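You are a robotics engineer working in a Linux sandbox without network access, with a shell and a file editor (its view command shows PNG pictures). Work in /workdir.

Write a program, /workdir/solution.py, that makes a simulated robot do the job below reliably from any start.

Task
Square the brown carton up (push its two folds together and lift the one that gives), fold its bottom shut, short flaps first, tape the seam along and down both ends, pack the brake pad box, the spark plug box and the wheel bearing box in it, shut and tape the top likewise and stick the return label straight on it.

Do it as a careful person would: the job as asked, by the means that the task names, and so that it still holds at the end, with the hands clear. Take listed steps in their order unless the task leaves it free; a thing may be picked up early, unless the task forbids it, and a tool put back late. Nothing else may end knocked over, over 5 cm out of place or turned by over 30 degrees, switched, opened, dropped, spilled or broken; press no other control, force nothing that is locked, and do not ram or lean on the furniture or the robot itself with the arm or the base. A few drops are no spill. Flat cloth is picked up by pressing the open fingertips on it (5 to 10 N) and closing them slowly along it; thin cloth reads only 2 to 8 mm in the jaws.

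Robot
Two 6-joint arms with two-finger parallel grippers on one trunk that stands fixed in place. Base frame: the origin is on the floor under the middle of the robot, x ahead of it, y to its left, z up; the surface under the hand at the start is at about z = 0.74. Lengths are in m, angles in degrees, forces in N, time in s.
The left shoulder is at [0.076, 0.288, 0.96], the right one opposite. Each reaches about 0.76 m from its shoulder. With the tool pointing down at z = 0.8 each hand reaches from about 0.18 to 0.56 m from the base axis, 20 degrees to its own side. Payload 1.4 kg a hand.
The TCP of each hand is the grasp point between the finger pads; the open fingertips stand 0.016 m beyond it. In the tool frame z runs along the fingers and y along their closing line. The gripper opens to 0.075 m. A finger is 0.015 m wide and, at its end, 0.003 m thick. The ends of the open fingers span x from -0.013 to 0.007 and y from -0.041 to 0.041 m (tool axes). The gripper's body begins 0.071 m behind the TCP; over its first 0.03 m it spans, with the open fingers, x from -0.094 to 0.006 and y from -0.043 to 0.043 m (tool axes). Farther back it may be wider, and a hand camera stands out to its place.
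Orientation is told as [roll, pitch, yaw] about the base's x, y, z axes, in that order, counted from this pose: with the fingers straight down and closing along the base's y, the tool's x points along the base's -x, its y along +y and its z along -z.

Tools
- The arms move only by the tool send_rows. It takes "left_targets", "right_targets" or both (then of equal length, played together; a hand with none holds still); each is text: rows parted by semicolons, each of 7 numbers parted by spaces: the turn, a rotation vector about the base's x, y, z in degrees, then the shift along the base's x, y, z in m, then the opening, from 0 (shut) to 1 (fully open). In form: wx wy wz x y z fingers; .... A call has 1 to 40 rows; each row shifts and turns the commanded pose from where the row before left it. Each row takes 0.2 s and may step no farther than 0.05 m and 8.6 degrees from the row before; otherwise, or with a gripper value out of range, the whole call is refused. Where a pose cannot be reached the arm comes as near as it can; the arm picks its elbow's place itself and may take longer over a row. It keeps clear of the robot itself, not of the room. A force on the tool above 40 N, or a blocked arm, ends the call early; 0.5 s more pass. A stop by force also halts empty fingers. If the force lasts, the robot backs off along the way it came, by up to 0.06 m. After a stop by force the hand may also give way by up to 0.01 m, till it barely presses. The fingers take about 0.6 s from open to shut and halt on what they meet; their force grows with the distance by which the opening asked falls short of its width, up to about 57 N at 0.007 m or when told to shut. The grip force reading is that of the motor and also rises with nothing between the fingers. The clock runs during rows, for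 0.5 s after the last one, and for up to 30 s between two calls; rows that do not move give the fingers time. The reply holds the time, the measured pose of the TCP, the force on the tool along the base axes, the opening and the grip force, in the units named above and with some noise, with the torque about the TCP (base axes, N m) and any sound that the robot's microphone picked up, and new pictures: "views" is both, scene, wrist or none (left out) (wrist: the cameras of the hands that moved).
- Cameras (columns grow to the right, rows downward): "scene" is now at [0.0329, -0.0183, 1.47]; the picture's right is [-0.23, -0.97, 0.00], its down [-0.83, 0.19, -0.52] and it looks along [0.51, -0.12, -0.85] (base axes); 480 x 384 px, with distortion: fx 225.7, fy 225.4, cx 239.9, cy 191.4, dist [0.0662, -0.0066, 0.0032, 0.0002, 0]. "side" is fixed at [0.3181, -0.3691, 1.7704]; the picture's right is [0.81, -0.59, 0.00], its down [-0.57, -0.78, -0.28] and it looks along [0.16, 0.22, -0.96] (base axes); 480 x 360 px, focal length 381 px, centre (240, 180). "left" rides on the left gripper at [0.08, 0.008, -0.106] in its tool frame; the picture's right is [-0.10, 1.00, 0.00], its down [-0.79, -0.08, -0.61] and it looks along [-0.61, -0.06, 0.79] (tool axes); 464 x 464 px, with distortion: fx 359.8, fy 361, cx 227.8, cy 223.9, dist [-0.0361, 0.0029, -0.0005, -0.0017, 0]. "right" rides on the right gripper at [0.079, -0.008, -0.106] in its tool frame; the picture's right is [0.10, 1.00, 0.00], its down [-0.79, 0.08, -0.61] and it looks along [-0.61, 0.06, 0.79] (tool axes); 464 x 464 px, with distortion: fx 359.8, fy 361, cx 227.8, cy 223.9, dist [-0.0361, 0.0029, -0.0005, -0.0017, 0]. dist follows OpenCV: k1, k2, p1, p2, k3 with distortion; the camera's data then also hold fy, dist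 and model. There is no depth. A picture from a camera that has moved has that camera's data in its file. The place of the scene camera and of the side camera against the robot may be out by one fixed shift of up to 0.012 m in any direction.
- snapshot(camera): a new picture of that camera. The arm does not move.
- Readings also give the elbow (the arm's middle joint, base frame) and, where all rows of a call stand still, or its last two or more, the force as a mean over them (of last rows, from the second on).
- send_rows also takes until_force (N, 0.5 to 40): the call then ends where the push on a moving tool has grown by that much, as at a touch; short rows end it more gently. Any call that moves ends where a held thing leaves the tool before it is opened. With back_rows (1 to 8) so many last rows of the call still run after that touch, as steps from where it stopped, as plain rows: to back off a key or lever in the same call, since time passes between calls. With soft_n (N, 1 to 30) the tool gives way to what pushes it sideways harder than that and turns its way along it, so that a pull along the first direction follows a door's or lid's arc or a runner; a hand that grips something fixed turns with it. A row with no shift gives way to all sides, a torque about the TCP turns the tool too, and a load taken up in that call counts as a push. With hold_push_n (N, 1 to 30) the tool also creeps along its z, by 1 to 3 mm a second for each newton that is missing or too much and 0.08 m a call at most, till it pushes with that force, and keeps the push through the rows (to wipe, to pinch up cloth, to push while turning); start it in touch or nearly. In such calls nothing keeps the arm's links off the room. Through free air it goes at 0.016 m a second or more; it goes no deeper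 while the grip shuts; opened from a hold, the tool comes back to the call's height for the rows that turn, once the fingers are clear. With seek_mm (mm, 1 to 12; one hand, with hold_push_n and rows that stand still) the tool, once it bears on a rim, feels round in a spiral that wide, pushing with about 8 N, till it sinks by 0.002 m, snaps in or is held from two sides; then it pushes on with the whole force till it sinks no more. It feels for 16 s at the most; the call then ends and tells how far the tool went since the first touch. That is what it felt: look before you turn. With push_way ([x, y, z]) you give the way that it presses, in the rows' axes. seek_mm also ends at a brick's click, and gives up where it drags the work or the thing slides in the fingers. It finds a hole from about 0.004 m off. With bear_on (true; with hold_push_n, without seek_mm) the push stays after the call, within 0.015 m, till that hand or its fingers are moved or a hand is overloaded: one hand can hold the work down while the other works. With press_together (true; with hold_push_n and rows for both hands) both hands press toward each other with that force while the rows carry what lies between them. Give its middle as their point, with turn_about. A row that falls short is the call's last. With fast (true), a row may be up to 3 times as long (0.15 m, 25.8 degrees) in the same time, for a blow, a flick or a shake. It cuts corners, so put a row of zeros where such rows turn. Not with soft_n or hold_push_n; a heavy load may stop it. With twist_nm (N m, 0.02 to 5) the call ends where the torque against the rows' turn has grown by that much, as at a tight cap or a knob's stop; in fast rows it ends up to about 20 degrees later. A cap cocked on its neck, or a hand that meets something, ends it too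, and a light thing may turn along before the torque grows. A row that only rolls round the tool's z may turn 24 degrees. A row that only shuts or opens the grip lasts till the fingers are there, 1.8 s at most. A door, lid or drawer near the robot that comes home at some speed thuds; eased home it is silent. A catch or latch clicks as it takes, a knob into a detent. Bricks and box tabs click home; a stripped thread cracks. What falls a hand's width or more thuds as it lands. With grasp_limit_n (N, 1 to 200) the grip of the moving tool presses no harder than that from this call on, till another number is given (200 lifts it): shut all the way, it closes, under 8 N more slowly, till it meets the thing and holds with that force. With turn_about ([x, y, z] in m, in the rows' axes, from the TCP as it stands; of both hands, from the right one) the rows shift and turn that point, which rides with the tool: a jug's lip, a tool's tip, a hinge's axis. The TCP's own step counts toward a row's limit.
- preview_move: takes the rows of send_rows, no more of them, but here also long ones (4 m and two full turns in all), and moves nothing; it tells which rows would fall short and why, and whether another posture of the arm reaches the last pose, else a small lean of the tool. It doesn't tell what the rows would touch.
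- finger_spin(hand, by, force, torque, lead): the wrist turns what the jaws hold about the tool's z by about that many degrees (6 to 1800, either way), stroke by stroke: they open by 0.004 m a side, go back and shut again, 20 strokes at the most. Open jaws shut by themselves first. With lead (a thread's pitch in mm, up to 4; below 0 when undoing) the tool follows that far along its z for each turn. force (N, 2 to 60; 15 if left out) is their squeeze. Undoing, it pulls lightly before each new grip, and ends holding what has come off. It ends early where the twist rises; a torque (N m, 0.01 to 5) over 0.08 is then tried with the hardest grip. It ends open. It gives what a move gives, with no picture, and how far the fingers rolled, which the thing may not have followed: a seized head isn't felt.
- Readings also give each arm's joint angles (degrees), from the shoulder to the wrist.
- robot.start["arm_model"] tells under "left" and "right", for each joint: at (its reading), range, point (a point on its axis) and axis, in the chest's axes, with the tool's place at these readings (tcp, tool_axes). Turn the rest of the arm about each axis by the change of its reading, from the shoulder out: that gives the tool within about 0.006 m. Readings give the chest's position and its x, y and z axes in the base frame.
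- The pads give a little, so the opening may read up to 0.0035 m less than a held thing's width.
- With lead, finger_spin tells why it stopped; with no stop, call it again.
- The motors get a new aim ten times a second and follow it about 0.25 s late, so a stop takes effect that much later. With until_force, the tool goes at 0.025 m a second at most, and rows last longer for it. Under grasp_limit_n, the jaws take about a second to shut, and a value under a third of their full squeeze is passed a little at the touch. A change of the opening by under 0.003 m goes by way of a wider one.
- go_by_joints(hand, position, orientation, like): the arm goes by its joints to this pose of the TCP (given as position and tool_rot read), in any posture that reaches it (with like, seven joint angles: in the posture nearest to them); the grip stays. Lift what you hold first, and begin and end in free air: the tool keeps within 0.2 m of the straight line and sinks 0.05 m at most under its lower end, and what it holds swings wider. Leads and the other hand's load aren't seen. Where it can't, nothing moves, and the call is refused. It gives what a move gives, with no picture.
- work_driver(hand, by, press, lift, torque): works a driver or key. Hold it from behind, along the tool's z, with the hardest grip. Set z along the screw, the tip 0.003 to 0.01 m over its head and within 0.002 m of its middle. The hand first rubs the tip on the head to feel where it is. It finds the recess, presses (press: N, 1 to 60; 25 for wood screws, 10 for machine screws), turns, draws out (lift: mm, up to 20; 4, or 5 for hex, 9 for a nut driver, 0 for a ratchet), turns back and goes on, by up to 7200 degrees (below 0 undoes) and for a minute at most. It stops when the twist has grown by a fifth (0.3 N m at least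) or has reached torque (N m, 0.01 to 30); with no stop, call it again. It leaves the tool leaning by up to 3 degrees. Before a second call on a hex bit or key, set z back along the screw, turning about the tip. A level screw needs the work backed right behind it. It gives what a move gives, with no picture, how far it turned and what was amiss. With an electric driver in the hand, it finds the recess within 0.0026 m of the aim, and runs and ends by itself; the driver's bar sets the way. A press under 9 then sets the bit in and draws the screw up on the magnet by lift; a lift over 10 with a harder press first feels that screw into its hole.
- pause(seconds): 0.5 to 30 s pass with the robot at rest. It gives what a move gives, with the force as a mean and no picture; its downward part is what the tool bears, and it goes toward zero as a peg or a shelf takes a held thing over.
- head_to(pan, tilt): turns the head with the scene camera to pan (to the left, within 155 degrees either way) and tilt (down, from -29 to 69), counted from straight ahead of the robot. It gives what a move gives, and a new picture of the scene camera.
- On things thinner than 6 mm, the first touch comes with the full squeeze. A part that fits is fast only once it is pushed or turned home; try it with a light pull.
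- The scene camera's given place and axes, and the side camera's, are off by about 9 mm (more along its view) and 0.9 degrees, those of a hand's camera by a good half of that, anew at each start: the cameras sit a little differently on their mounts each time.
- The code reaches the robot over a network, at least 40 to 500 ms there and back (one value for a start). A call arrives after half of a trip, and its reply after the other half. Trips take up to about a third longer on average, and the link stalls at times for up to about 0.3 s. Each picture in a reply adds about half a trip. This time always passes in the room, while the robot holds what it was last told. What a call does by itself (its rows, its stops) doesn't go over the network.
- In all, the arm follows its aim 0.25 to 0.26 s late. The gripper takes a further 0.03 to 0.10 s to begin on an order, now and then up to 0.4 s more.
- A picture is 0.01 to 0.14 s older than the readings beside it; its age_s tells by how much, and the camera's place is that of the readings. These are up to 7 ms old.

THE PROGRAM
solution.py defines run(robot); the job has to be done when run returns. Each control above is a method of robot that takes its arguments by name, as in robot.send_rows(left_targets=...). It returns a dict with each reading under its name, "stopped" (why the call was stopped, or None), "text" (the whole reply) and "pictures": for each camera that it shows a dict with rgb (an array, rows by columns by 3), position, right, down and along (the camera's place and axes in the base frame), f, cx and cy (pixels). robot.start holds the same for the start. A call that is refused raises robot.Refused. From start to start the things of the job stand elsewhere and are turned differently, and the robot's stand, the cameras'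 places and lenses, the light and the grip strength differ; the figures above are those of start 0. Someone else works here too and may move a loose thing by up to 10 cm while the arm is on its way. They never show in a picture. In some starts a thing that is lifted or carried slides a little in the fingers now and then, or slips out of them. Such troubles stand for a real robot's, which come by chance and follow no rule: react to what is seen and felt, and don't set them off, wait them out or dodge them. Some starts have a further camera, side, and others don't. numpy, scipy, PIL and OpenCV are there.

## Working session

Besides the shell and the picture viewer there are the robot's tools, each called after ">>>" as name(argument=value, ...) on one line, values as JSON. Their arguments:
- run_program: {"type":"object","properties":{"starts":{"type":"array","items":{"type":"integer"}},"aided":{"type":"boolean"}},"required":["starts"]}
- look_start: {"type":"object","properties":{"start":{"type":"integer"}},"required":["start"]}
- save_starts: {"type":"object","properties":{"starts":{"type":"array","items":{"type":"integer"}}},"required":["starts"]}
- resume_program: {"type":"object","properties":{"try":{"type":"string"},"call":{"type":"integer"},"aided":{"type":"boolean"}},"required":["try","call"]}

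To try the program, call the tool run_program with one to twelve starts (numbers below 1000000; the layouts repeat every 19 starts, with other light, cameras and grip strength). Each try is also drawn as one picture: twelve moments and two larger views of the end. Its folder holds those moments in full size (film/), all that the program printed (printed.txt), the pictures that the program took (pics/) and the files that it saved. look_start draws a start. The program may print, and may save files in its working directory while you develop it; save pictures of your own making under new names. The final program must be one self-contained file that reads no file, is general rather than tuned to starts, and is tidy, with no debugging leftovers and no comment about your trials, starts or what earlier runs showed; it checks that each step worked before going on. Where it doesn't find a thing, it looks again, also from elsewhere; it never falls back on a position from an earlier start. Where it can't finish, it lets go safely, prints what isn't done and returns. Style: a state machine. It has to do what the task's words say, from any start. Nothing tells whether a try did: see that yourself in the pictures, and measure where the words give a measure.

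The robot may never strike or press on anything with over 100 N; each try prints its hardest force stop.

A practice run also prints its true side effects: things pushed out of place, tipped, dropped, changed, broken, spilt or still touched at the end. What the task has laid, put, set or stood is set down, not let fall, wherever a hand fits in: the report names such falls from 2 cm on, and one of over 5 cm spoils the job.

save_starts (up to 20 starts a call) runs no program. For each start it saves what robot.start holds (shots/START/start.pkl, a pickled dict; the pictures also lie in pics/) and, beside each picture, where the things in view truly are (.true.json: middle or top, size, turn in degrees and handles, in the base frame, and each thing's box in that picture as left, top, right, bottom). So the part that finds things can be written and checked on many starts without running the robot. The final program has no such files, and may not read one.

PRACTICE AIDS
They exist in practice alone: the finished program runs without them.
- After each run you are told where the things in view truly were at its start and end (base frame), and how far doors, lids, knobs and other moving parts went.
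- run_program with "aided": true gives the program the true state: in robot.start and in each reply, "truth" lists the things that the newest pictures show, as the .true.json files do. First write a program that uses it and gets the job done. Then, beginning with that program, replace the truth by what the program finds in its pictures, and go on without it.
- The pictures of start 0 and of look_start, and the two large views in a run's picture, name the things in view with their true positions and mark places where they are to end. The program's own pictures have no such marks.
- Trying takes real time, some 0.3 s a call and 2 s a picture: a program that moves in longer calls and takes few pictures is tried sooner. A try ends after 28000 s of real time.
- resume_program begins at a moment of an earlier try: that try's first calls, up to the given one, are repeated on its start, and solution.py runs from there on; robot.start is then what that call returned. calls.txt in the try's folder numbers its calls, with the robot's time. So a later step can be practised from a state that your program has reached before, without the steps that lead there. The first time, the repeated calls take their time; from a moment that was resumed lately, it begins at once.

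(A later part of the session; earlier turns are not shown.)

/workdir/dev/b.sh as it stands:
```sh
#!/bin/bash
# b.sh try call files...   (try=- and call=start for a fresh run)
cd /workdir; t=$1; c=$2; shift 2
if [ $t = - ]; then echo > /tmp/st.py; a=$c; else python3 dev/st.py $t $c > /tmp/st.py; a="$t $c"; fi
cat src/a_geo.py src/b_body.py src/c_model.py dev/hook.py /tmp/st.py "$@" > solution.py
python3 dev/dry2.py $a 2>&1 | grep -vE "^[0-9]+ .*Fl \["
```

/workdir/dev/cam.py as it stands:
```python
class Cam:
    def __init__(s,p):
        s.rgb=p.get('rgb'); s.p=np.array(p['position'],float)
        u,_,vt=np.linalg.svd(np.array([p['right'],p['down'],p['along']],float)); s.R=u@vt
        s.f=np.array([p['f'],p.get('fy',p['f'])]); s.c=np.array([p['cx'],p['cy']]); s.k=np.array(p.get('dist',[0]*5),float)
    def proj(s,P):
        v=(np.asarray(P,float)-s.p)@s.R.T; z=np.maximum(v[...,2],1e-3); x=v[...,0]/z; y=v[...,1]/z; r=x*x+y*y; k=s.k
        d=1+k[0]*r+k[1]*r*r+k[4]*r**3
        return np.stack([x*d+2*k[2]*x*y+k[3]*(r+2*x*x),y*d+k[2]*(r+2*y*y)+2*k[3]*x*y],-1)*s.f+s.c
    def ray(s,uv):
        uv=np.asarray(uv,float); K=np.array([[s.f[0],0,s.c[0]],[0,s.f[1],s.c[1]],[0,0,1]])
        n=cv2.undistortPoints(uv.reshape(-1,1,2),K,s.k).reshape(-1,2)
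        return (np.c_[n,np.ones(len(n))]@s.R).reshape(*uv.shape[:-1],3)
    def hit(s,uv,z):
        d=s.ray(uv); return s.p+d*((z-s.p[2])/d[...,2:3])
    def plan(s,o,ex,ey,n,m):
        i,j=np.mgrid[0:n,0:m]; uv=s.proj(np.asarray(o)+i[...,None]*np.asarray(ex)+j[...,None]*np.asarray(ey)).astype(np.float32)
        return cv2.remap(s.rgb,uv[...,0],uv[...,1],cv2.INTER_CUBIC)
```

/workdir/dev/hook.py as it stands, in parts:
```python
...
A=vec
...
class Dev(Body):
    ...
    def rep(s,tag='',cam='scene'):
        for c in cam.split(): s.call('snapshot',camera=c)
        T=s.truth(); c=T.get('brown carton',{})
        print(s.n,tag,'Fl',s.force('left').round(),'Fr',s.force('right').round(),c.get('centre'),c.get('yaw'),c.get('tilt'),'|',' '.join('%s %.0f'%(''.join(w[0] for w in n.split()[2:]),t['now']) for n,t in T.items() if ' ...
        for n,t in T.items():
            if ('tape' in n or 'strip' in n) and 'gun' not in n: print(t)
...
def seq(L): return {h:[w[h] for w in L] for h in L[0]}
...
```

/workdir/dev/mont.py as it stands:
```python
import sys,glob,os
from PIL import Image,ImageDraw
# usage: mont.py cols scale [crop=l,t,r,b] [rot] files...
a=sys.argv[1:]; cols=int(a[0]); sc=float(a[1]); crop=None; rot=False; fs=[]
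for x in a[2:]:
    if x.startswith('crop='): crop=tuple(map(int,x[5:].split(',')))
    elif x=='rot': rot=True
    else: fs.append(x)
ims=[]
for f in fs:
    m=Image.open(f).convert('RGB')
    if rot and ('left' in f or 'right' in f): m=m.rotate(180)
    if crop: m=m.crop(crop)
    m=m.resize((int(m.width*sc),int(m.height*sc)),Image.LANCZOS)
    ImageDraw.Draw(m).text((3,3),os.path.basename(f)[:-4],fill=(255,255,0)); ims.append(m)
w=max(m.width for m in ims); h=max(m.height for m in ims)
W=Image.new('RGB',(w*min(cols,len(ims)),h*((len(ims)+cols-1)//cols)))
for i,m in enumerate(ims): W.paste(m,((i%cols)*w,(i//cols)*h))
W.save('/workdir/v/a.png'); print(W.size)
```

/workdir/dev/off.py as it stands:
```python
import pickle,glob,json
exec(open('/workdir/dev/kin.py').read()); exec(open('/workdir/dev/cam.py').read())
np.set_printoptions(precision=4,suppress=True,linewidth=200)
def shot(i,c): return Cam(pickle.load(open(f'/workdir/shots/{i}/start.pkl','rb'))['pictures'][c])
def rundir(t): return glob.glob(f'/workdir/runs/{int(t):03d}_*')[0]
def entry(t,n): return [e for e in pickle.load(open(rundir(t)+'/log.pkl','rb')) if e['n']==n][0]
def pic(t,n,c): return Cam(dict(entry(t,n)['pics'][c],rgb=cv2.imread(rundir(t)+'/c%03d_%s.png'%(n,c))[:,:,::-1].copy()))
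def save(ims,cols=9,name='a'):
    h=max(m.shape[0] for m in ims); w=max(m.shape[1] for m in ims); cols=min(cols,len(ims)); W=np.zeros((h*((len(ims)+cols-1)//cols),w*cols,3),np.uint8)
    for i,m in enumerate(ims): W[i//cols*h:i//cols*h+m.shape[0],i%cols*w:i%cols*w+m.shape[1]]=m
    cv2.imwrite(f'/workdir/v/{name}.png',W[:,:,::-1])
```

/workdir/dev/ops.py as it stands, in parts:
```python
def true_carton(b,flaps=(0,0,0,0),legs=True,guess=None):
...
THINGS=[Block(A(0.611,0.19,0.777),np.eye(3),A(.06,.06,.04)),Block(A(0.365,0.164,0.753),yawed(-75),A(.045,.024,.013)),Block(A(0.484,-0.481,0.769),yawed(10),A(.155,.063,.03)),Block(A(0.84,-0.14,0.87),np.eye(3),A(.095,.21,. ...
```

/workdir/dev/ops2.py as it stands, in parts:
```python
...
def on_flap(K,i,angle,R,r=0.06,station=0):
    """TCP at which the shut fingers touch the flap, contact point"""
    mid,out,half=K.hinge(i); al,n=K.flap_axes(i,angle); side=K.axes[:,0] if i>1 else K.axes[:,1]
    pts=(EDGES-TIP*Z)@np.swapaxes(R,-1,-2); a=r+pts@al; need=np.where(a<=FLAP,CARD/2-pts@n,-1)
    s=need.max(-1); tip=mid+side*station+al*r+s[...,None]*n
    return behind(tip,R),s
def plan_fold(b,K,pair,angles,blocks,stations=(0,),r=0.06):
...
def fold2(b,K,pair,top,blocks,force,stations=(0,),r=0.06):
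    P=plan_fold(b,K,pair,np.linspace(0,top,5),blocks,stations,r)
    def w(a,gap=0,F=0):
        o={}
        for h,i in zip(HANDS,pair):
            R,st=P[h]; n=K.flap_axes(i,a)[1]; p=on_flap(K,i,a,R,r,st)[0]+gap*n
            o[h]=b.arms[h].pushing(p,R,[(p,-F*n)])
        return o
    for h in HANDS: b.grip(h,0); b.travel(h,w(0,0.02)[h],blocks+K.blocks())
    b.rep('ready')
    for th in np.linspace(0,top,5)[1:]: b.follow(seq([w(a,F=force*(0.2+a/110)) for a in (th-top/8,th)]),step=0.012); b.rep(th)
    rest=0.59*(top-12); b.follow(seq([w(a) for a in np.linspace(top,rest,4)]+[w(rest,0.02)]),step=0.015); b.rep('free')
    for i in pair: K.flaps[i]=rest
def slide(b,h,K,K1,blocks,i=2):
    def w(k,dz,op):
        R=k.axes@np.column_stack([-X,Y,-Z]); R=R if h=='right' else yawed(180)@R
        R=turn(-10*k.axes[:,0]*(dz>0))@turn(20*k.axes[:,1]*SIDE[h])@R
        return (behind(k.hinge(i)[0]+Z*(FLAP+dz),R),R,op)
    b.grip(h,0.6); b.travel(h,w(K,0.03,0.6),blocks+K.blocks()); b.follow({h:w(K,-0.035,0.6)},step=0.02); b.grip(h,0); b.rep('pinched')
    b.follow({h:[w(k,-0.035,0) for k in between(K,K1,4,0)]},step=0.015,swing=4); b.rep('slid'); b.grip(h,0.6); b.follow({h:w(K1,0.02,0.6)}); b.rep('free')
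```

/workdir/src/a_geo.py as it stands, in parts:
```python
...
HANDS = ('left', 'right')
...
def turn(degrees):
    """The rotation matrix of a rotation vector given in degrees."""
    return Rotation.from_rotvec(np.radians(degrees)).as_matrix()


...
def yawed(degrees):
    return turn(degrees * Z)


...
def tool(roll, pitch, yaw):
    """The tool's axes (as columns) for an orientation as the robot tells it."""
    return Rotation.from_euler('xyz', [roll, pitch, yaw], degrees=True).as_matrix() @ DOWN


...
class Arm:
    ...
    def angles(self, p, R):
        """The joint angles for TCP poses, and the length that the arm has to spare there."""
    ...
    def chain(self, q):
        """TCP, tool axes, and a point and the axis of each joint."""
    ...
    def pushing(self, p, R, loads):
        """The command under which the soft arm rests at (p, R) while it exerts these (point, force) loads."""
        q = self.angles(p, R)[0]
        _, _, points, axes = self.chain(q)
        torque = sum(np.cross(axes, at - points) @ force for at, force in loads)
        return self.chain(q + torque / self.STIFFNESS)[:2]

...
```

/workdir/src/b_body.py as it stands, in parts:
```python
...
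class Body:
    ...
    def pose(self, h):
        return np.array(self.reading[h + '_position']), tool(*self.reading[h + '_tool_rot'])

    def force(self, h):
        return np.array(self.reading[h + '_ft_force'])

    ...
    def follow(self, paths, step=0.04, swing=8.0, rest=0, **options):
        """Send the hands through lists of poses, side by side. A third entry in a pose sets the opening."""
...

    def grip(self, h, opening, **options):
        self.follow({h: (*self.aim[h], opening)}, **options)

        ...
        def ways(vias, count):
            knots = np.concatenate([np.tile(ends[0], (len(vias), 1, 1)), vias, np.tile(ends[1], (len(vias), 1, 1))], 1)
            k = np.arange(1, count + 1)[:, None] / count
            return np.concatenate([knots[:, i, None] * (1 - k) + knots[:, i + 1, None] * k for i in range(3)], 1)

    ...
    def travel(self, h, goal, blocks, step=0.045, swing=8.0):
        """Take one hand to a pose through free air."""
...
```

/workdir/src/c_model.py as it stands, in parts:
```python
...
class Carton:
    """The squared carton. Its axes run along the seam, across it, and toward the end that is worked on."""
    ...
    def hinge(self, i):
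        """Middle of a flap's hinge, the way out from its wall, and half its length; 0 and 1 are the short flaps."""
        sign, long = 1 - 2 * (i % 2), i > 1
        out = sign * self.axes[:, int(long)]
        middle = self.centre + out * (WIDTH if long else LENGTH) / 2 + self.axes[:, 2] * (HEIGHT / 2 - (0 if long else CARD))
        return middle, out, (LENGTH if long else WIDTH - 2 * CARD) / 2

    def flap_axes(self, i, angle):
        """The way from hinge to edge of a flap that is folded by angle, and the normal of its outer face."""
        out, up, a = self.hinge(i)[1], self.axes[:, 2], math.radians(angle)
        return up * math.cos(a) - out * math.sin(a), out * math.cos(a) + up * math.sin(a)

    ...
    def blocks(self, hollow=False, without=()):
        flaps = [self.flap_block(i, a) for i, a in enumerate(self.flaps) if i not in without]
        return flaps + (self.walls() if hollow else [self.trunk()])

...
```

```bash
cd /workdir; d=runs/025_start14; python3 dev/mont.py 3 2 crop=130,70,370,270 $d/c060_scene.png $d/c066_scene.png $d/c068_scene.png $d/c070_scene.png $d/c072_scene.png $d/c074_scene.png
```

```text
(1440, 800)
```

View /workdir/v/a.png

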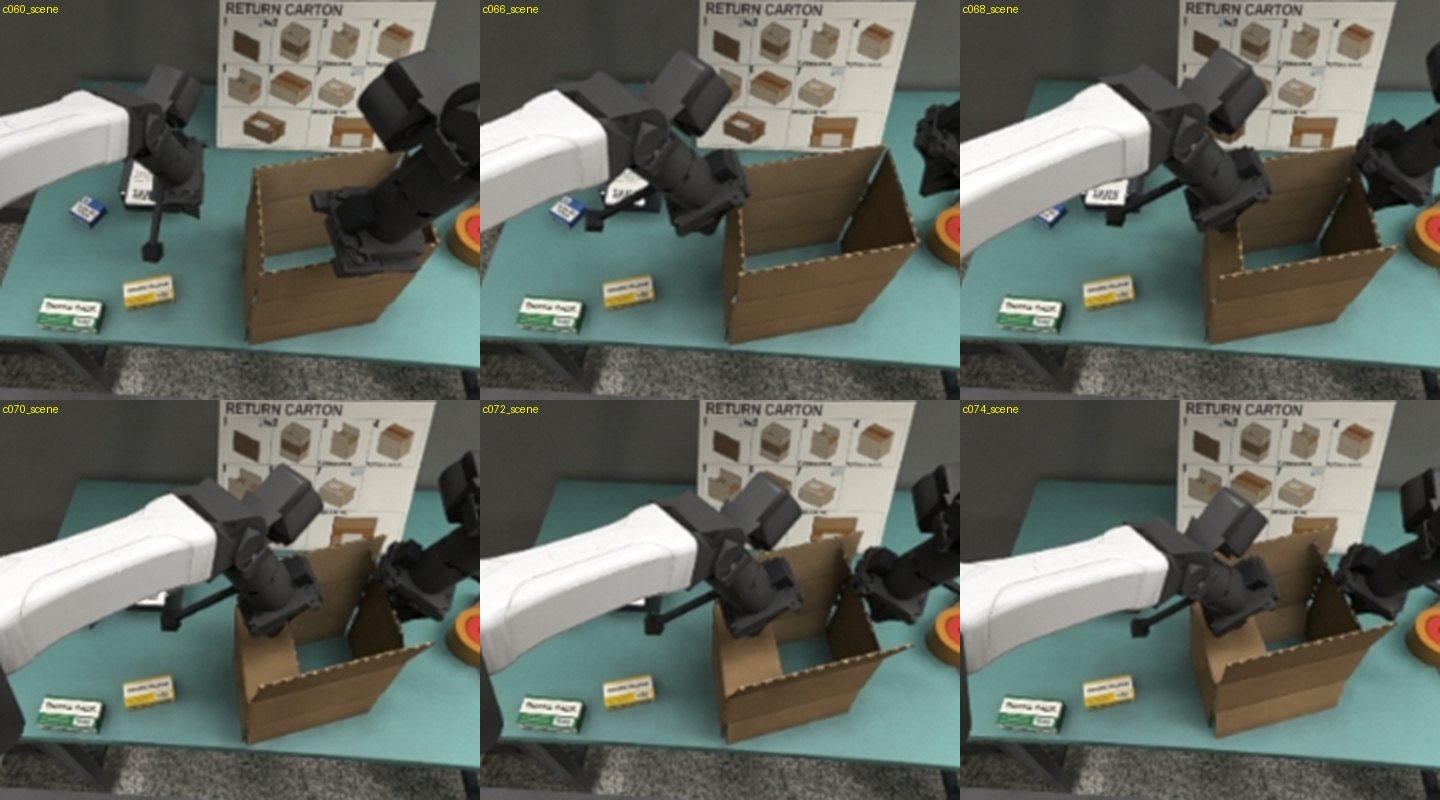

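```bash
cd /workdir; cat > dev/lg.py <<'E'
import sys
exec(open('/workdir/dev/off.py').read())
t=sys.argv[1]
for n in sys.argv[2:]:
    e=entry(t,int(n)); r=e['r']
    for h in('left','right'): print(n,h[0],'cmd',np.round(e['state'][h][0],3),np.round(e['state'][h][1]),'is',np.round(r[h+'_position'],3),np.round(r[h+'_tool_rot']),'F',np.round(r[h+'_ft_force']),r[h+'_opening'])
E
python3 dev/lg.py 25 66 68 70 72 74; python3 - <<'E'
exec(open('/workdir/dev/off.py').read())
for n in (66,70,72):
    for t in entry(25,n)['r']['truth']:
        if 'bottom flap' in t['name'] or 'wall' in t['name']: print(n,t['name'][13:],t['centre'],t.get('now'),t.get('pivot'),t.get('axis'))
E
```

```text
66 l cmd [0.358 0.02  0.996] [  0. -30. -75.] is [0.36  0.023 0.997] [  0. -30. -74.] F [-2.  1. -1.] 0.0
66 r cmd [ 0.436 -0.289  0.996] [  0. -30.  75.] is [ 0.443 -0.292  1.005] [ -3. -30.  78.] F [ 0. -0.  1.] 0.0001
68 l cmd [ 0.374 -0.043  0.988] [  0. -31. -75.] is [ 0.37  -0.025  0.992] [ -0. -29. -74.] F [-3.  6.  1.] 0.0
68 r cmd [ 0.417 -0.225  0.987] [  1. -30.  75.] is [ 0.426 -0.248  0.986] [ -1. -27.  75.] F [ 2. -6.  3.] 0.0001
70 l cmd [ 0.378 -0.063  0.951] [ -1. -29. -75.] is [ 0.374 -0.04   0.973] [ -0. -27. -74.] F [-3.  8.  8.] 0.0
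70 r cmd [ 0.409 -0.203  0.954] [  2. -30.  74.] is [ 0.423 -0.237  0.959] [ -3. -25.  74.] F [ 3. -9.  5.] 0.0001
72 l cmd [ 0.374 -0.056  0.91 ] [ -2. -26. -74.] is [ 0.381 -0.044  0.962] [  2. -28. -74.] F [-1.  8. 18.] 0.0
72 r cmd [ 0.408 -0.206  0.918] [  1. -28.  74.] is [ 0.435 -0.24   0.94 ] [ -8. -25.  75.] F [ 2. -9. 10.] 0.0001
74 l cmd [ 0.366 -0.03   0.876] [ -2. -24. -73.] is [ 0.405 -0.05   0.943] [  7. -34. -76.] F [ 0.  5. 18.] 0.0
74 r cmd [ 0.416 -0.229  0.888] [ -0. -27.  74.] is [ 0.455 -0.248  0.933] [-13. -27.  77.] F [-1. -5. 14.] 0.0001
66 left bottom flap [0.369, -0.022, 0.966] 7.6 [0.368, -0.016, 0.923] [1.0, 0.07, 0.0]
66 right bottom flap [0.429, -0.251, 0.966] 1.5 [0.43, -0.252, 0.923] [-1.0, -0.07, 0.0]
66 left wall [0.368, -0.016, 0.876] 79.4 [0.453, -0.012, 0.876] [0.0, 0.0, 1.0]
66 right wall [0.43, -0.252, 0.876] 79.4 [0.345, -0.257, 0.876] [0.0, 0.0, 1.0]
66 front bottom flap [0.313, -0.141, 0.97] 0.5 [0.312, -0.141, 0.927] [-0.25, 0.97, 0.0]
66 back bottom flap [0.486, -0.128, 0.97] 0.0 [0.486, -0.128, 0.927] [0.25, -0.97, 0.0]
66 back wall [0.486, -0.128, 0.876] 100.6 [0.514, -0.244, 0.876] [0.0, 0.0, 1.0]
70 left bottom flap [0.373, -0.039, 0.949] 52.9 [0.367, -0.005, 0.923] [0.99, 0.16, 0.0]
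70 right bottom flap [0.445, -0.219, 0.963] 22.2 [0.448, -0.235, 0.923] [-0.99, -0.16, 0.0]
70 right wall [0.448, -0.235, 0.876] 79.5 [0.364, -0.246, 0.876] [0.0, 0.0, 1.0]
70 left wall [0.367, -0.005, 0.876] 79.5 [0.452, 0.007, 0.876] [0.0, 0.0, 1.0]
70 front bottom flap [0.314, -0.137, 0.969] -11.0 [0.322, -0.134, 0.927] [-0.33, 0.94, 0.0]
70 back bottom flap [0.495, -0.105, 0.97] -2.0 [0.493, -0.106, 0.927] [0.33, -0.94, 0.0]
70 back wall [0.493, -0.106, 0.876] 100.5 [0.532, -0.22, 0.876] [0.0, 0.0, 1.0]
72 left bottom flap [0.38, -0.04, 0.942] 63.2 [0.374, -0.002, 0.923] [0.99, 0.16, 0.0]
72 right bottom flap [0.451, -0.212, 0.961] 27.5 [0.454, -0.232, 0.923] [-0.99, -0.16, 0.0]
72 right wall [0.455, -0.232, 0.876] 79.8 [0.37, -0.244, 0.876] [0.0, 0.0, 1.0]
72 left wall [0.374, -0.002, 0.876] 79.8 [0.458, 0.01, 0.876] [0.0, 0.0, 1.0]
72 front bottom flap [0.317, -0.136, 0.968] -16.9 [0.329, -0.131, 0.927] [-0.33, 0.94, 0.0]
72 back bottom flap [0.502, -0.102, 0.97] -3.0 [0.5, -0.103, 0.927] [0.33, -0.94, 0.0]
72 back wall [0.5, -0.103, 0.876] 100.2 [0.538, -0.217, 0.876] [0.0, 0.0, 1.0]
```

```bash
cd /workdir; python3 - <<'E'
s=open('src/b_body.py').read()
s=s.replace('''    def grip(self, h, opening, **options):''','''    def track(self, ways, limit=15.0, gain=0.8, loads=None, **options):
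        """Follow poses one by one, adding to each command what the soft arms lagged behind the one before."""
        lag = {h: np.zeros(6) for h in ways[0]} if loads is None else loads
        for way in ways:
            goal = {h: self.arms[h].angles(*way[h][:2])[0] for h in way}
            self.follow({h: (*self.arms[h].chain(goal[h] + lag[h])[:2], *way[h][2:]) for h in way}, **options)
            for h in way:
                lag[h] = lag[h] + gain * (goal[h] - self.arms[h].angles(*self.pose(h))[0])
                lag[h] *= min(1.0, limit / max(np.linalg.norm(self.force(h)), 1.0))
        return lag

    def grip(self, h, opening, **options):''')
open('src/b_body.py','w').write(s)
s=open('dev/ops2.py').read()
s=s.replace("""    for th in np.linspace(0,top,5)[1:]: b.follow(seq([w(a,F=force*(0.2+a/110)) for a in (th-top/8,th)]),step=0.012); b.rep(th)
""","""    lag=b.track([w(0,0.01),w(0)],step=0.015)
    for th in np.linspace(0,top,5)[1:]: lag=b.track([w(a) for a in (th-top/6,th-top/12,th)],loads=lag,step=0.015); b.rep(th)
    b.track([w(top)],loads=lag); b.rep('top')
""")
open('dev/ops2.py','w').write(s)
E
cat > dev/y2.py <<'E'
def exp(b):
    K=true_carton(b,guess=Carton(A(0.399,-0.134,0.876),yawed(105)))
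    fold2(b,K,(0,1),140,THINGS,3)
    K=true_carton(b,K.flaps,guess=K)
    fold2(b,K,(2,3),90,THINGS,5)
E
dev/b.sh 025 60 dev/ops.py dev/ops2.py dev/y2.py
```

```text
fold plan [((-75, 30, 0), np.float64(1.0), 0, np.float64(0.011)), ((75, 30, 0), np.float64(0.92), 0, np.float64(0.013))] gap 0.047
fold plan [((-30, 70, 0), np.float64(1.0), 0, np.float64(0.008)), ((60, 30, -30), np.float64(1.0), 0, np.float64(0.02))] gap 0.028
```

>>> resume_program(try="025_start14", call=60, aided=true)

```text
start 14: the program ran to its end; ended at 179 s after 49 calls; force stops 0; side effects: rt carton front bottom is still touched; rt carton back bottom is still touched; picture: runs/026_start14/film.png
truly, at the start (base frame, m): brown carton middle [0.46, -0.06, 0.742], turned -90.0 degrees; brake pad box middle [0.321, 0.267, 0.757], turned -93.0 degrees; brown carton inside top [0.415, -0.06, 0.828], turned -90.0 degrees; spark plug box middle [0.365, 0.119, 0.753], turned -65.0 degrees; wheel bearing box middle [0.545, 0.323, 0.752], turned 61.0 degrees; return label middle [0.585, 0.19, 0.815], turned -90.0 degrees; brown carton front bottom flap middle [0.366, -0.06, 0.742], turned to 0.0 degrees (shut 90.0, open 0.0); brown carton left bottom flap middle [0.37, -0.025, 0.749], turned to 0.0 degrees (shut 90.0, open 0.0); brown carton back bottom flap middle [0.366, -0.23, 0.752], turned to 0.0 degrees (shut 90.0, open 0.0); brown carton left wall middle [0.46, -0.025, 0.749], turned to 2.0 degrees (shut 90.0, open 0.0); brown carton back wall middle [0.46, -0.23, 0.752], turned to 178.0 degrees (shut 90.0, open 0.0); brown carton left top flap middle [0.55, -0.025, 0.749], turned to 0.0 degrees (shut 90.0, open 0.0); brown carton front top flap middle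 [0.554, -0.06, 0.742], turned to 0.0 degrees (shut 90.0, open 0.0); label feeder middle [0.611, 0.19, 0.777], turned -90.0 degrees; brown carton back top flap middle [0.554, -0.23, 0.752], turned to 0.0 degrees (shut 90.0, open 0.0)
truly, at the end (base frame, m): brown carton middle [0.317, -0.153, 0.876], turned -66.0 degrees; brake pad box middle [0.313, 0.295, 0.757], turned -92.0 degrees; brown carton inside top [0.396, -0.118, 0.921], turned -66.0 degrees; spark plug box middle [0.365, 0.164, 0.753], turned -75.0 degrees; wheel bearing box middle [0.545, 0.323, 0.752], turned 61.0 degrees; return label middle [0.585, 0.19, 0.815], turned -90.0 degrees; brown carton front bottom flap middle [0.318, -0.153, 0.97], turned to 1.8 degrees (shut 90.0, open 0.0); brown carton back bottom flap middle [0.475, -0.088, 0.97], turned to 3.8 degrees (shut 90.0, open 0.0); brown carton back wall middle [0.477, -0.087, 0.876], turned to 91.5 degrees (shut 90.0, open 0.0); brown carton left bottom flap middle [0.357, -0.032, 0.958], turned to 36.1 degrees (shut 90.0, open 0.0); brown carton right bottom flap middle [0.43, -0.192, 0.928], turned to 83.8 degrees (shut 90.0, open 0.0); brown carton left wall middle [0.348, -0.008, 0.876], turned to 88.5 degrees (shut 90.0, open 0.0); brown carton right wall middle [0.446, -0.231, 0.876], turned to 88.5 degrees (shut 90.0, open 0.0); brown carton front top flap middle [0.316, -0.153, 0.783], turned to -0.3 degrees (shut 90.0, open 0.0); brown carton back top flap middle [0.476, -0.087, 0.783], turned to 1.7 degrees (shut 90.0, open 0.0); brown carton left top flap middle [0.348, -0.008, 0.787], turned to -0.5 degrees (shut 90.0, open 0.0)
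truly, parts that move: brown carton front bottom flap turns from 90 (shut) to 0 (open) degrees: 0 at the start, -12.4 to 1.8 on the way, 1.8 at the end; brown carton left bottom flap turns from 90 (shut) to 0 (open) degrees: 0 at the start, 0 to 65 on the way, 36.1 at the end; brown carton back bottom flap turns from 90 (shut) to 0 (open) degrees: 0 at the start, -9 to 4.2 on the way, 3.8 at the end; brown carton left wall turns from 90 (shut) to 0 (open) degrees: 2 at the start, 2 to 94.7 on the way, 88.5 at the end; brown carton back wall turns from 90 (shut) to 0 (open) degrees: 178 at the start, 85.3 to 178 on the way, 91.5 at the end; brown carton left top flap turns from 90 (shut) to 0 (open) degrees: 0 at the start, -0.5 to 0 on the way, -0.5 at the end; brown carton front top flap turns from 90 (shut) to 0 (open) degrees: 0 at the start, -1.6 to 1.5 on the way, -0.3 at the end; brown carton back top flap turns from 90 (shut) to 0 (open) degrees: 0 at the start, -1.4 to 3.1 on the way, 1.7 at the end
carton [ 0.399 -0.134  0.876] 105.0
fold plan [((-75, 30, 0), np.float64(1.0), 0, np.float64(0.011)), ((75, 30, 0), np.float64(0.92), 0, np.float64(0.013))] gap 0.047
66 ready Fl [-1.  1. -0.] Fr [3. 0. 1.] [0.312, -0.141, 0.876] -75.0 90 | lbf 8 rw 79 lw 79
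72 35.0 Fl [-3.  7.  3.] Fr [ 3. -6.  3.] [0.324, -0.139, 0.876] -69.0 90 | lbf 26 rbf 15 rw 75 lw 75 fbf -5
76 70.0 Fl [-2. 10.  8.] Fr [  3. -11.   8.] [0.333, -0.151, 0.876] -69.0 90 | lbf 65 rbf 62 rw 85 lw 85 fbf -6 bbf -6
80 105.0 Fl [ 3. -6.  6.] Fr [-1.  0.  5.] [0.328, -0.133, 0.876] -69.0 90 | rbf 101 lbf 42 rw 88 lw 88
84 140.0 Fl [  3. -15.  10.] Fr [-4. 12. 10.] [0.314, -0.11, 0.876] -74.0 90 | rbf 144 rw 87 lbf 54 lw 87
86 top Fl [  3. -16.  11.] Fr [-4. 16. 12.] [0.315, -0.11, 0.876] -74.0 90 | rbf 144 rw 87 lbf 54 lw 87 btf 3
88 free Fl [-2.  1. -1.] Fr [ 1.  0. -1.] [0.317, -0.123, 0.876] -74.0 90 | rbf 84 lbf 36 rw 88 lw 88
carton [ 0.4015 -0.102   0.876 ] 106.0
fold plan [((-15, 70, 0), np.float64(1.0), 0, np.float64(0.008)), ((60, 30, -30), np.float64(1.0), 0, np.float64(0.02))] gap 0.028
94 ready Fl [ 0. -0.  2.] Fr [-3. -1. -2.] [0.317, -0.123, 0.876] -74.0 90 | rbf 84 lbf 36 rw 88 lw 88
100 22.5 Fl [-7. -2.  2.] Fr [10.  2.  1.] [0.312, -0.136, 0.876] -71.0 90 | bbf 4 lbf 36 rbf 84 lw 88 rw 88
104 45.0 Fl [-21.  -5.   5.] Fr [21.  6.  3.] [0.312, -0.141, 0.876] -70.0 90 | bbf 4 lbf 36 rbf 84 lw 88 rw 88
108 67.5 Fl [-23.  -4.   7.] Fr [21.  5.  8.] [0.316, -0.153, 0.876] -66.0 90 | bbf 4 lbf 36 rbf 84 lw 88 rw 88
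TROUBLE 109 a move was cut short: stopped in row 1 (right hand): the arm was blocked; the commanded pose is now the measured one []
```

```bash
cd /workdir; cat >> dev/ops2.py <<'E'
def across(K,i,tilt):
    out=K.hinge(i)[1]; a=math.radians(tilt); z=-Z*math.cos(a)-out*math.sin(a); y=np.cross(Z,-out)
    return np.column_stack([np.cross(y,z),y,z])
def fold3(b,K,pair,Rs,top,blocks,force,opening=0.6,r=0.06,start=0,st=(0,0)):
    def w(a,gap=0,F=0):
        o={}
        for h,i,R,s in zip(HANDS,pair,Rs,st):
            R=R(a) if callable(R) else R
            n=K.flap_axes(i,a)[1]; p=on_flap(K,i,a,R,r,s)[0]+gap*n
            o[h]=b.arms[h].pushing(p,R,[(p,-F*n)])
        return o
    for h in HANDS: b.grip(h,opening); b.travel(h,w(start,0.02)[h],blocks+K.blocks())
    b.follow(w(start,0,force/2),step=0.012); b.rep('ready')
    for th in np.linspace(start,top,5)[1:]: b.follow(seq([w(a,F=force) for a in (th-(top-start)/8,th)]),step=0.012); b.rep(th)
    rest=0.59*(top-12); b.follow(seq([w(a) for a in np.linspace(top,rest,4)]+[w(rest,0.02)]),step=0.015); b.rep('free')
    for i in pair: K.flaps[i]=rest
E
cat > dev/y2.py <<'E'
def exp(b):
    K=true_carton(b,guess=Carton(A(0.428,-0.126,0.876),yawed(86)))
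    fold3(b,K,(0,1),[lambda a,i=i:across(K,i,np.interp(a,[0,60,135],[45,45,30])) for i in(0,1)],135,THINGS,5,r=0.055)
    K=true_carton(b,K.flaps,guess=K)
    K1=Carton(A(0.39,-0.11,0.876),yawed(110),K.flaps)
    b.travel('left',(A(0.33,0.15,1.02),tool(0,-30,-30)),THINGS+K.blocks(hollow=True))
    slide(b,'right',K,K1,THINGS)
    K=true_carton(b,K.flaps,guess=K1)
    P=plan_fold(b,K,(2,3),np.linspace(0,90,5),THINGS)
    fold3(b,K,(2,3),[P[h][0] for h in HANDS],88,THINGS,7,0)
E
dev/b.sh 019 49 dev/ops.py dev/ops2.py dev/y2.py
```

```text
fold plan [((-45, 50, -90), np.float64(1.0), 0, np.float64(0.008)), ((60, 30, -30), np.float64(1.0), 0, np.float64(0.02))] gap 0.027
```

>>> resume_program(try="019_start14", call=49, aided=true)

```text
start 14: the program ran to its end; ended at 168 s after 46 calls; force stops 0; side effects: rt carton front bottom is still touched; rt carton back bottom is still touched; picture: runs/027_start14/film.png
truly, at the start (base frame, m): brown carton middle [0.46, -0.06, 0.742], turned -90.0 degrees; brake pad box middle [0.321, 0.267, 0.757], turned -93.0 degrees; brown carton inside top [0.415, -0.06, 0.828], turned -90.0 degrees; spark plug box middle [0.365, 0.119, 0.753], turned -65.0 degrees; wheel bearing box middle [0.545, 0.323, 0.752], turned 61.0 degrees; return label middle [0.585, 0.19, 0.815], turned -90.0 degrees; brown carton front bottom flap middle [0.366, -0.06, 0.742], turned to 0.0 degrees (shut 90.0, open 0.0); brown carton left bottom flap middle [0.37, -0.025, 0.749], turned to 0.0 degrees (shut 90.0, open 0.0); brown carton back bottom flap middle [0.366, -0.23, 0.752], turned to 0.0 degrees (shut 90.0, open 0.0); brown carton left wall middle [0.46, -0.025, 0.749], turned to 2.0 degrees (shut 90.0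, open 0.0); brown carton back wall middle [0.46, -0.23, 0.752], turned to 178.0 degrees (shut 90.0, open 0.0); brown carton left top flap middle [0.55, -0.025, 0.749], turned to 0.0 degrees (shut 90.0, open 0.0); brown carton front top flap middle [0.554, -0.06, 0.742], turned to 0.0 degrees (shut 90.0, open 0.0); label feeder middle [0.611, 0.19, 0.777], turned -90.0 degrees; brown carton back top flap middle [0.554, -0.23, 0.752], turned to 0.0 degrees (shut 90.0, open 0.0)
truly, at the end (base frame, m): brown carton middle [0.312, -0.139, 0.876], turned -77.0 degrees; brake pad box middle [0.313, 0.295, 0.757], turned -92.0 degrees; brown carton inside top [0.392, -0.12, 0.929], turned -77.0 degrees; spark plug box middle [0.365, 0.164, 0.753], turned -75.0 degrees; wheel bearing box middle [0.545, 0.323, 0.752], turned 61.0 degrees; return label middle [0.585, 0.19, 0.815], turned -90.0 degrees; brown carton front bottom flap middle [0.307, -0.14, 0.97], turned to 5.5 degrees (shut 90.0, open 0.0); brown carton back bottom flap middle [0.466, -0.103, 0.986], turned to 6.9 degrees (shut 90.0, open 0.0); brown carton back wall middle [0.481, -0.099, 0.894], turned to 90.2 degrees (shut 90.0, open 0.0); brown carton left bottom flap middle [0.371, -0.041, 0.947], turned to 69.4 degrees (shut 90.0, open 0.0); brown carton right bottom flap middle [0.409, -0.199, 0.945], turned to 71.1 degrees (shut 90.0, open 0.0); brown carton left wall middle [0.368, -0.001, 0.885], turned to 89.8 degrees (shut 90.0, open 0.0); brown carton right wall middle [0.425, -0.238, 0.885], turned to 89.8 degrees (shut 90.0, open 0.0); brown carton front top flap middle [0.321, -0.137, 0.783], turned to -1.0 degrees (shut 90.0, open 0.0); brown carton back top flap middle [0.489, -0.097, 0.8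], turned to 1.3 degrees (shut 90.0, open 0.0); brown carton left top flap middle [0.377, 0.002, 0.795], turned to -0.5 degrees (shut 90.0, open 0.0)
truly, parts that move: brown carton front bottom flap turns from 90 (shut) to 0 (open) degrees: 0 at the start, -1.4 to 6.5 on the way, 5.5 at the end; brown carton left bottom flap turns from 90 (shut) to 0 (open) degrees: 0 at the start, 0 to 129.9 on the way, 69.4 at the end; brown carton back bottom flap turns from 90 (shut) to 0 (open) degrees: 0 at the start, 0 to 7 on the way, 6.9 at the end; brown carton left wall turns from 90 (shut) to 0 (open) degrees: 2 at the start, 2 to 94.7 on the way, 89.8 at the end; brown carton back wall turns from 90 (shut) to 0 (open) degrees: 178 at the start, 85.3 to 178 on the way, 90.2 at the end; brown carton left top flap turns from 90 (shut) to 0 (open) degrees: 0 at the start, -0.5 to 0 on the way, -0.5 at the end; brown carton front top flap turns from 90 (shut) to 0 (open) degrees: 0 at the start, -2.2 to 1.5 on the way, -1 at the end; brown carton back top flap turns from 90 (shut) to 0 (open) degrees: 0 at the start, 0 to 4.2 on the way, 1.3 at the end
carton [ 0.4285 -0.126   0.876 ] 86.0
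56 ready Fl [-2.  2. -2.] Fr [ 0. -1. -0.] [0.342, -0.125, 0.876] -94.0 90 | lbf 8 rw 94 lw 94
58 33.75 Fl [-1.  5.  1.] Fr [ 0. -5.  4.] [0.343, -0.118, 0.876] -93.0 90 | rbf 30 lbf 34 rw 90 lw 90
60 67.5 Fl [-2.  3.  4.] Fr [ 1. -4.  6.] [0.343, -0.118, 0.876] -93.0 90 | rbf 65 lbf 65 rw 90 lw 90
62 101.25 Fl [-3.  2.  3.] Fr [1. 0. 5.] [0.344, -0.118, 0.876] -93.0 90 | rbf 101 lbf 100 rw 90 lw 90
64 135.0 Fl [-3.  1.  2.] Fr [0. 2. 4.] [0.344, -0.118, 0.876] -93.0 90 | lbf 130 rbf 133 rw 90 lw 90
66 free Fl [-0. -0. -1.] Fr [-0.  0. -1.] [0.344, -0.118, 0.876] -93.0 90 | lbf 71 rbf 71 rw 90 lw 90
carton [ 0.4305 -0.1235  0.876 ] 87.0
73 pinched Fl [ 1. -1.  0.] Fr [0. 2. 4.] [0.344, -0.118, 0.876] -95.0 90 | rbf 71 lbf 69 rw 90 lw 90
75 slid Fl [1. 0. 2.] Fr [1. 1. 4.] [0.314, -0.135, 0.876] -73.0 90 | rbf 71 lbf 69 rw 88 lw 88
78 free Fl [1. 0. 0.] Fr [-1. -0. -1.] [0.314, -0.135, 0.876] -73.0 90 | rbf 71 lbf 69 lw 88 rw 88
carton [ 0.398  -0.1135  0.876 ] 107.0
fold plan [((-30, 70, 0), np.float64(1.0), 0, np.float64(0.008)), ((60, 30, -30), np.float64(1.0), 0, np.float64(0.02))] gap 0.027
85 ready Fl [-3.  0. -1.] Fr [4. 2. 2.] [0.304, -0.139, 0.876] -75.0 90 | bbf 4 fbf 4 lbf 69 rbf 71 lw 89 rw 89
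87 22.0 Fl [-9. -0.  2.] Fr [12.  3.  3.] [0.301, -0.146, 0.876] -75.0 90 | bbf 7 fbf 6 lbf 69 rbf 71 lw 90 rw 90
89 44.0 Fl [-13.  -2.   6.] Fr [13.  5.  6.] [0.298, -0.161, 0.876] -71.0 90 | fbf 6 bbf 7 lbf 69 rbf 71 lw 90 rw 90
91 66.0 Fl [-13.  -3.   6.] Fr [12.  5.  8.] [0.298, -0.161, 0.876] -71.0 90 | fbf 6 bbf 7 lbf 69 rbf 71 lw 90 rw 90
93 88.0 Fl [-10.  -4.   9.] Fr [10.  2. 13.] [0.303, -0.159, 0.876] -71.0 90 | fbf 6 bbf 7 lbf 69 rbf 71 lw 90 rw 90 btf 4
95 free Fl [-4. -2. -2.] Fr [ 1.  1. -1.] [0.312, -0.139, 0.876] -77.0 84 | fbf 6 bbf 7 lbf 69 rbf 71 lw 90 rw 90
```

```bash
cd /workdir; cat > dev/y2.py <<'E'
def exp(b):
    K=true_carton(b,(71,71,0,0),guess=Carton(A(0.4305,-0.1235,0.876),yawed(87),(71,71,0,0)))
    fold3(b,K,(0,1),[lambda a,i=i:across(K,i,np.interp(a,[0,60,110,160],[45,45,35,15])) for i in(0,1)],160,THINGS,5,r=0.055,start=70)
    K=true_carton(b,K.flaps,guess=K)
    K1=Carton(A(0.39,-0.11,0.876),yawed(110),K.flaps)
    b.travel('left',(A(0.33,0.15,1.02),tool(0,-30,-30)),THINGS+K.blocks(hollow=True))
    slide(b,'right',K,K1,THINGS)
    K=true_carton(b,K.flaps,guess=K1)
    P=plan_fold(b,K,(2,3),np.linspace(0,90,5),THINGS)
    fold3(b,K,(2,3),[P[h][0] for h in HANDS],88,THINGS,7,0)
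E
sed -i "s/for h in HANDS: b.grip(h,opening); b.travel(h,w(start,0.02)\[h\],blocks+K.blocks())/for h in HANDS: b.grip(h,opening); b.travel(h,w(start,0.02)[h],blocks+K.blocks(hollow=True))/" dev/ops2.py
dev/b.sh 027 66 dev/ops.py dev/ops2.py dev/y2.py
```

```text
fold plan [((-45, 50, -90), np.float64(1.0), 0, np.float64(0.008)), ((60, 30, -30), np.float64(1.0), 0, np.float64(0.02))] gap 0.027
```

>>> resume_program(try="027_start14", call=66, aided=true)

```text
start 14: the program ran to its end; ended at 185 s after 46 calls; force stops 0; side effects: rt carton back bottom is still touched; rt carton front bottom is still touched; picture: runs/028_start14/film.png
truly, at the start (base frame, m): brown carton middle [0.46, -0.06, 0.742], turned -90.0 degrees; brake pad box middle [0.321, 0.267, 0.757], turned -93.0 degrees; brown carton inside top [0.415, -0.06, 0.828], turned -90.0 degrees; spark plug box middle [0.365, 0.119, 0.753], turned -65.0 degrees; wheel bearing box middle [0.545, 0.323, 0.752], turned 61.0 degrees; return label middle [0.585, 0.19, 0.815], turned -90.0 degrees; brown carton front bottom flap middle [0.366, -0.06, 0.742], turned to 0.0 degrees (shut 90.0, open 0.0); brown carton left bottom flap middle [0.37, -0.025, 0.749], turned to 0.0 degrees (shut 90.0, open 0.0); brown carton back bottom flap middle [0.366, -0.23, 0.752], turned to 0.0 degrees (shut 90.0, open 0.0); brown carton left wall middle [0.46, -0.025, 0.749], turned to 2.0 degrees (shut 90.0, open 0.0); brown carton back wall middle [0.46, -0.23, 0.752], turned to 178.0 degrees (shut 90.0, open 0.0); brown carton left top flap middle [0.55, -0.025, 0.749], turned to 0.0 degrees (shut 90.0, open 0.0); brown carton front top flap middle [0.554, -0.06, 0.742], turned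 to 0.0 degrees (shut 90.0, open 0.0); label feeder middle [0.611, 0.19, 0.777], turned -90.0 degrees; brown carton back top flap middle [0.554, -0.23, 0.752], turned to 0.0 degrees (shut 90.0, open 0.0)
truly, at the end (base frame, m): brown carton middle [0.324, -0.138, 0.876], turned -75.0 degrees; brake pad box middle [0.313, 0.295, 0.757], turned -92.0 degrees; brown carton inside top [0.403, -0.117, 0.929], turned -75.0 degrees; spark plug box middle [0.365, 0.164, 0.753], turned -75.0 degrees; wheel bearing box middle [0.545, 0.323, 0.752], turned 61.0 degrees; return label middle [0.585, 0.19, 0.815], turned -90.0 degrees; brown carton front bottom flap middle [0.32, -0.139, 0.969], turned to 7.0 degrees (shut 90.0, open 0.0); brown carton back bottom flap middle [0.467, -0.103, 0.982], turned to 21.8 degrees (shut 90.0, open 0.0); brown carton back wall middle [0.491, -0.096, 0.893], turned to 91.1 degrees (shut 90.0, open 0.0); brown carton left bottom flap middle [0.381, -0.042, 0.937], turned to 81.9 degrees (shut 90.0, open 0.0); brown carton right bottom flap middle [0.424, -0.194, 0.934], turned to 85.9 degrees (shut 90.0, open 0.0); brown carton left wall middle [0.376, 0.001, 0.885], turned to 88.9 degrees (shut 90.0, open 0.0); brown carton right wall middle [0.439, -0.235, 0.885], turned to 88.9 degrees (shut 90.0, open 0.0); brown carton front top flap middle [0.333, -0.136, 0.783], turned to 0.3 degrees (shut 90.0, open 0.0); brown carton back top flap middle [0.5, -0.094, 0.8], turned to 1.1 degrees (shut 90.0, open 0.0); brown carton left top flap middle [0.385, 0.003, 0.795], turned to -0.5 degrees (shut 90.0, open 0.0)
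truly, parts that move: brown carton front bottom flap turns from 90 (shut) to 0 (open) degrees: 0 at the start, -1.4 to 17 on the way, 7 at the end; brown carton left bottom flap turns from 90 (shut) to 0 (open) degrees: 0 at the start, 0 to 154.7 on the way, 81.9 at the end; brown carton back bottom flap turns from 90 (shut) to 0 (open) degrees: 0 at the start, 0 to 34.8 on the way, 21.8 at the end; brown carton left wall turns from 90 (shut) to 0 (open) degrees: 2 at the start, 2 to 94.7 on the way, 88.9 at the end; brown carton back wall turns from 90 (shut) to 0 (open) degrees: 178 at the start, 85.3 to 178 on the way, 91.1 at the end; brown carton left top flap turns from 90 (shut) to 0 (open) degrees: 0 at the start, -0.5 to 0 on the way, -0.5 at the end; brown carton front top flap turns from 90 (shut) to 0 (open) degrees: 0 at the start, -2.9 to 1.5 on the way, 0.3 at the end; brown carton back top flap turns from 90 (shut) to 0 (open) degrees: 0 at the start, 0 to 6.8 on the way, 1.1 at the end
carton [ 0.4305 -0.1235  0.876 ] 87.0
73 ready Fl [ 2. -0.  1.] Fr [-0. -1.  2.] [0.344, -0.118, 0.876] -93.0 90 | lbf 78 rbf 72 lw 89 rw 89
75 92.5 Fl [-3.  2.  1.] Fr [-0. -0.  3.] [0.344, -0.118, 0.876] -93.0 90 | lbf 100 rbf 96 lw 89 rw 89
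77 115.0 Fl [-3.  0.  2.] Fr [0. 2. 3.] [0.344, -0.118, 0.876] -93.0 90 | lbf 117 rbf 116 lw 89 rw 89
79 137.5 Fl [-4.  0.  1.] Fr [1. 2. 2.] [0.344, -0.118, 0.876] -93.0 90 | lbf 133 rbf 135 rw 89 lw 89
81 160.0 Fl [-3.  0.  0.] Fr [0. 3. 2.] [0.344, -0.118, 0.876] -93.0 90 | lbf 155 rbf 158 rw 89 lw 89
83 free Fl [-0.  0. -1.] Fr [ 1.  0. -1.] [0.344, -0.117, 0.876] -93.0 90 | lbf 86 rbf 85 rw 89 lw 89
carton [ 0.4305 -0.1235  0.876 ] 87.0
90 pinched Fl [ 2. -1.  1.] Fr [0. 1. 2.] [0.343, -0.117, 0.876] -95.0 90 | rbf 84 lbf 82 rw 89 lw 89
92 slid Fl [ 0. -0.  2.] Fr [2. 2. 5.] [0.312, -0.135, 0.876] -74.0 90 | rbf 84 lbf 82 rw 88 lw 88
95 free Fl [ 1. -1.  0.] Fr [-0. -1. -1.] [0.312, -0.135, 0.876] -73.0 90 | rbf 84 lbf 82 lw 88 rw 88
carton [ 0.396 -0.113  0.876] 107.0
fold plan [((-30, 70, 0), np.float64(1.0), 0, np.float64(0.008)), ((60, 30, -30), np.float64(1.0), 0, np.float64(0.02))] gap 0.027
102 ready Fl [-2.  2. -0.] Fr [5. 1. 2.] [0.301, -0.138, 0.876] -74.0 90 | bbf 5 fbf 3 lbf 82 rbf 84 lw 88 rw 88
104 22.0 Fl [-6. -1.  3.] Fr [8. 2. 1.] [0.303, -0.139, 0.876] -76.0 90 | bbf 21 fbf 15 lbf 83 rbf 85 lw 89 rw 89
106 44.0 Fl [-9. -2.  4.] Fr [10.  4.  4.] [0.303, -0.144, 0.876] -75.0 90 | bbf 24 fbf 17 lbf 83 rbf 85 lw 90 rw 90
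108 66.0 Fl [-10.  -2.   6.] Fr [8. 3. 6.] [0.306, -0.143, 0.876] -75.0 90 | bbf 31 fbf 17 lbf 84 rbf 86 lw 89 rw 89
110 88.0 Fl [-6. -4.  2.] Fr [ 6.  2. 15.] [0.313, -0.142, 0.876] -75.0 90 | bbf 35 fbf 13 lbf 85 rbf 86 ftf -3 lw 89 rw 89 btf 7
112 free Fl [-3. -0. -2.] Fr [-1. -0. -2.] [0.324, -0.138, 0.876] -75.0 84 | fbf 7 bbf 22 lbf 82 rbf 86 lw 89 rw 89
```

```bash
cd /workdir; ls runs | tail -3
```

```text
026_start14
027_start14
028_start14
```

```bash
cd /workdir
cat > dev/y2.py <<'E'
def exp(b):
    K=true_carton(b,(86,85,0,0),guess=Carton(A(0.4305,-0.1235,0.876),yawed(87),(86,85,0,0)))
    fold3(b,K,(0,1),[lambda a,i=i:turn(-K.axes[:,0]*np.interp(a,[120,170],[0,10]))@across(K,i,np.interp(a,[0,60,110,160,175],[45,45,35,14,4])) for i in(0,1)],175,THINGS,6,r=0.05,start=85,st=(-0.008,-0.008))
    K=true_carton(b,K.flaps,guess=K)
    K1=Carton(A(0.39,-0.11,0.876),yawed(110),K.flaps)
    b.travel('left',(A(0.33,0.15,1.02),tool(0,-30,-30)),THINGS+K.blocks(hollow=True))
    slide(b,'right',K,K1,THINGS)
    K=true_carton(b,K.flaps,guess=K1)
    P=plan_fold(b,K,(2,3),np.linspace(0,90,5),THINGS)
    fold3(b,K,(2,3),[P[h][0] for h in HANDS],88,THINGS,7,0)
E
dev/b.sh 028 83 dev/ops.py dev/ops2.py dev/y2.py
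```

```text
fold plan [((-45, 50, -90), np.float64(1.0), 0, np.float64(0.008)), ((60, 30, -30), np.float64(1.0), 0, np.float64(0.02))] gap 0.027
```

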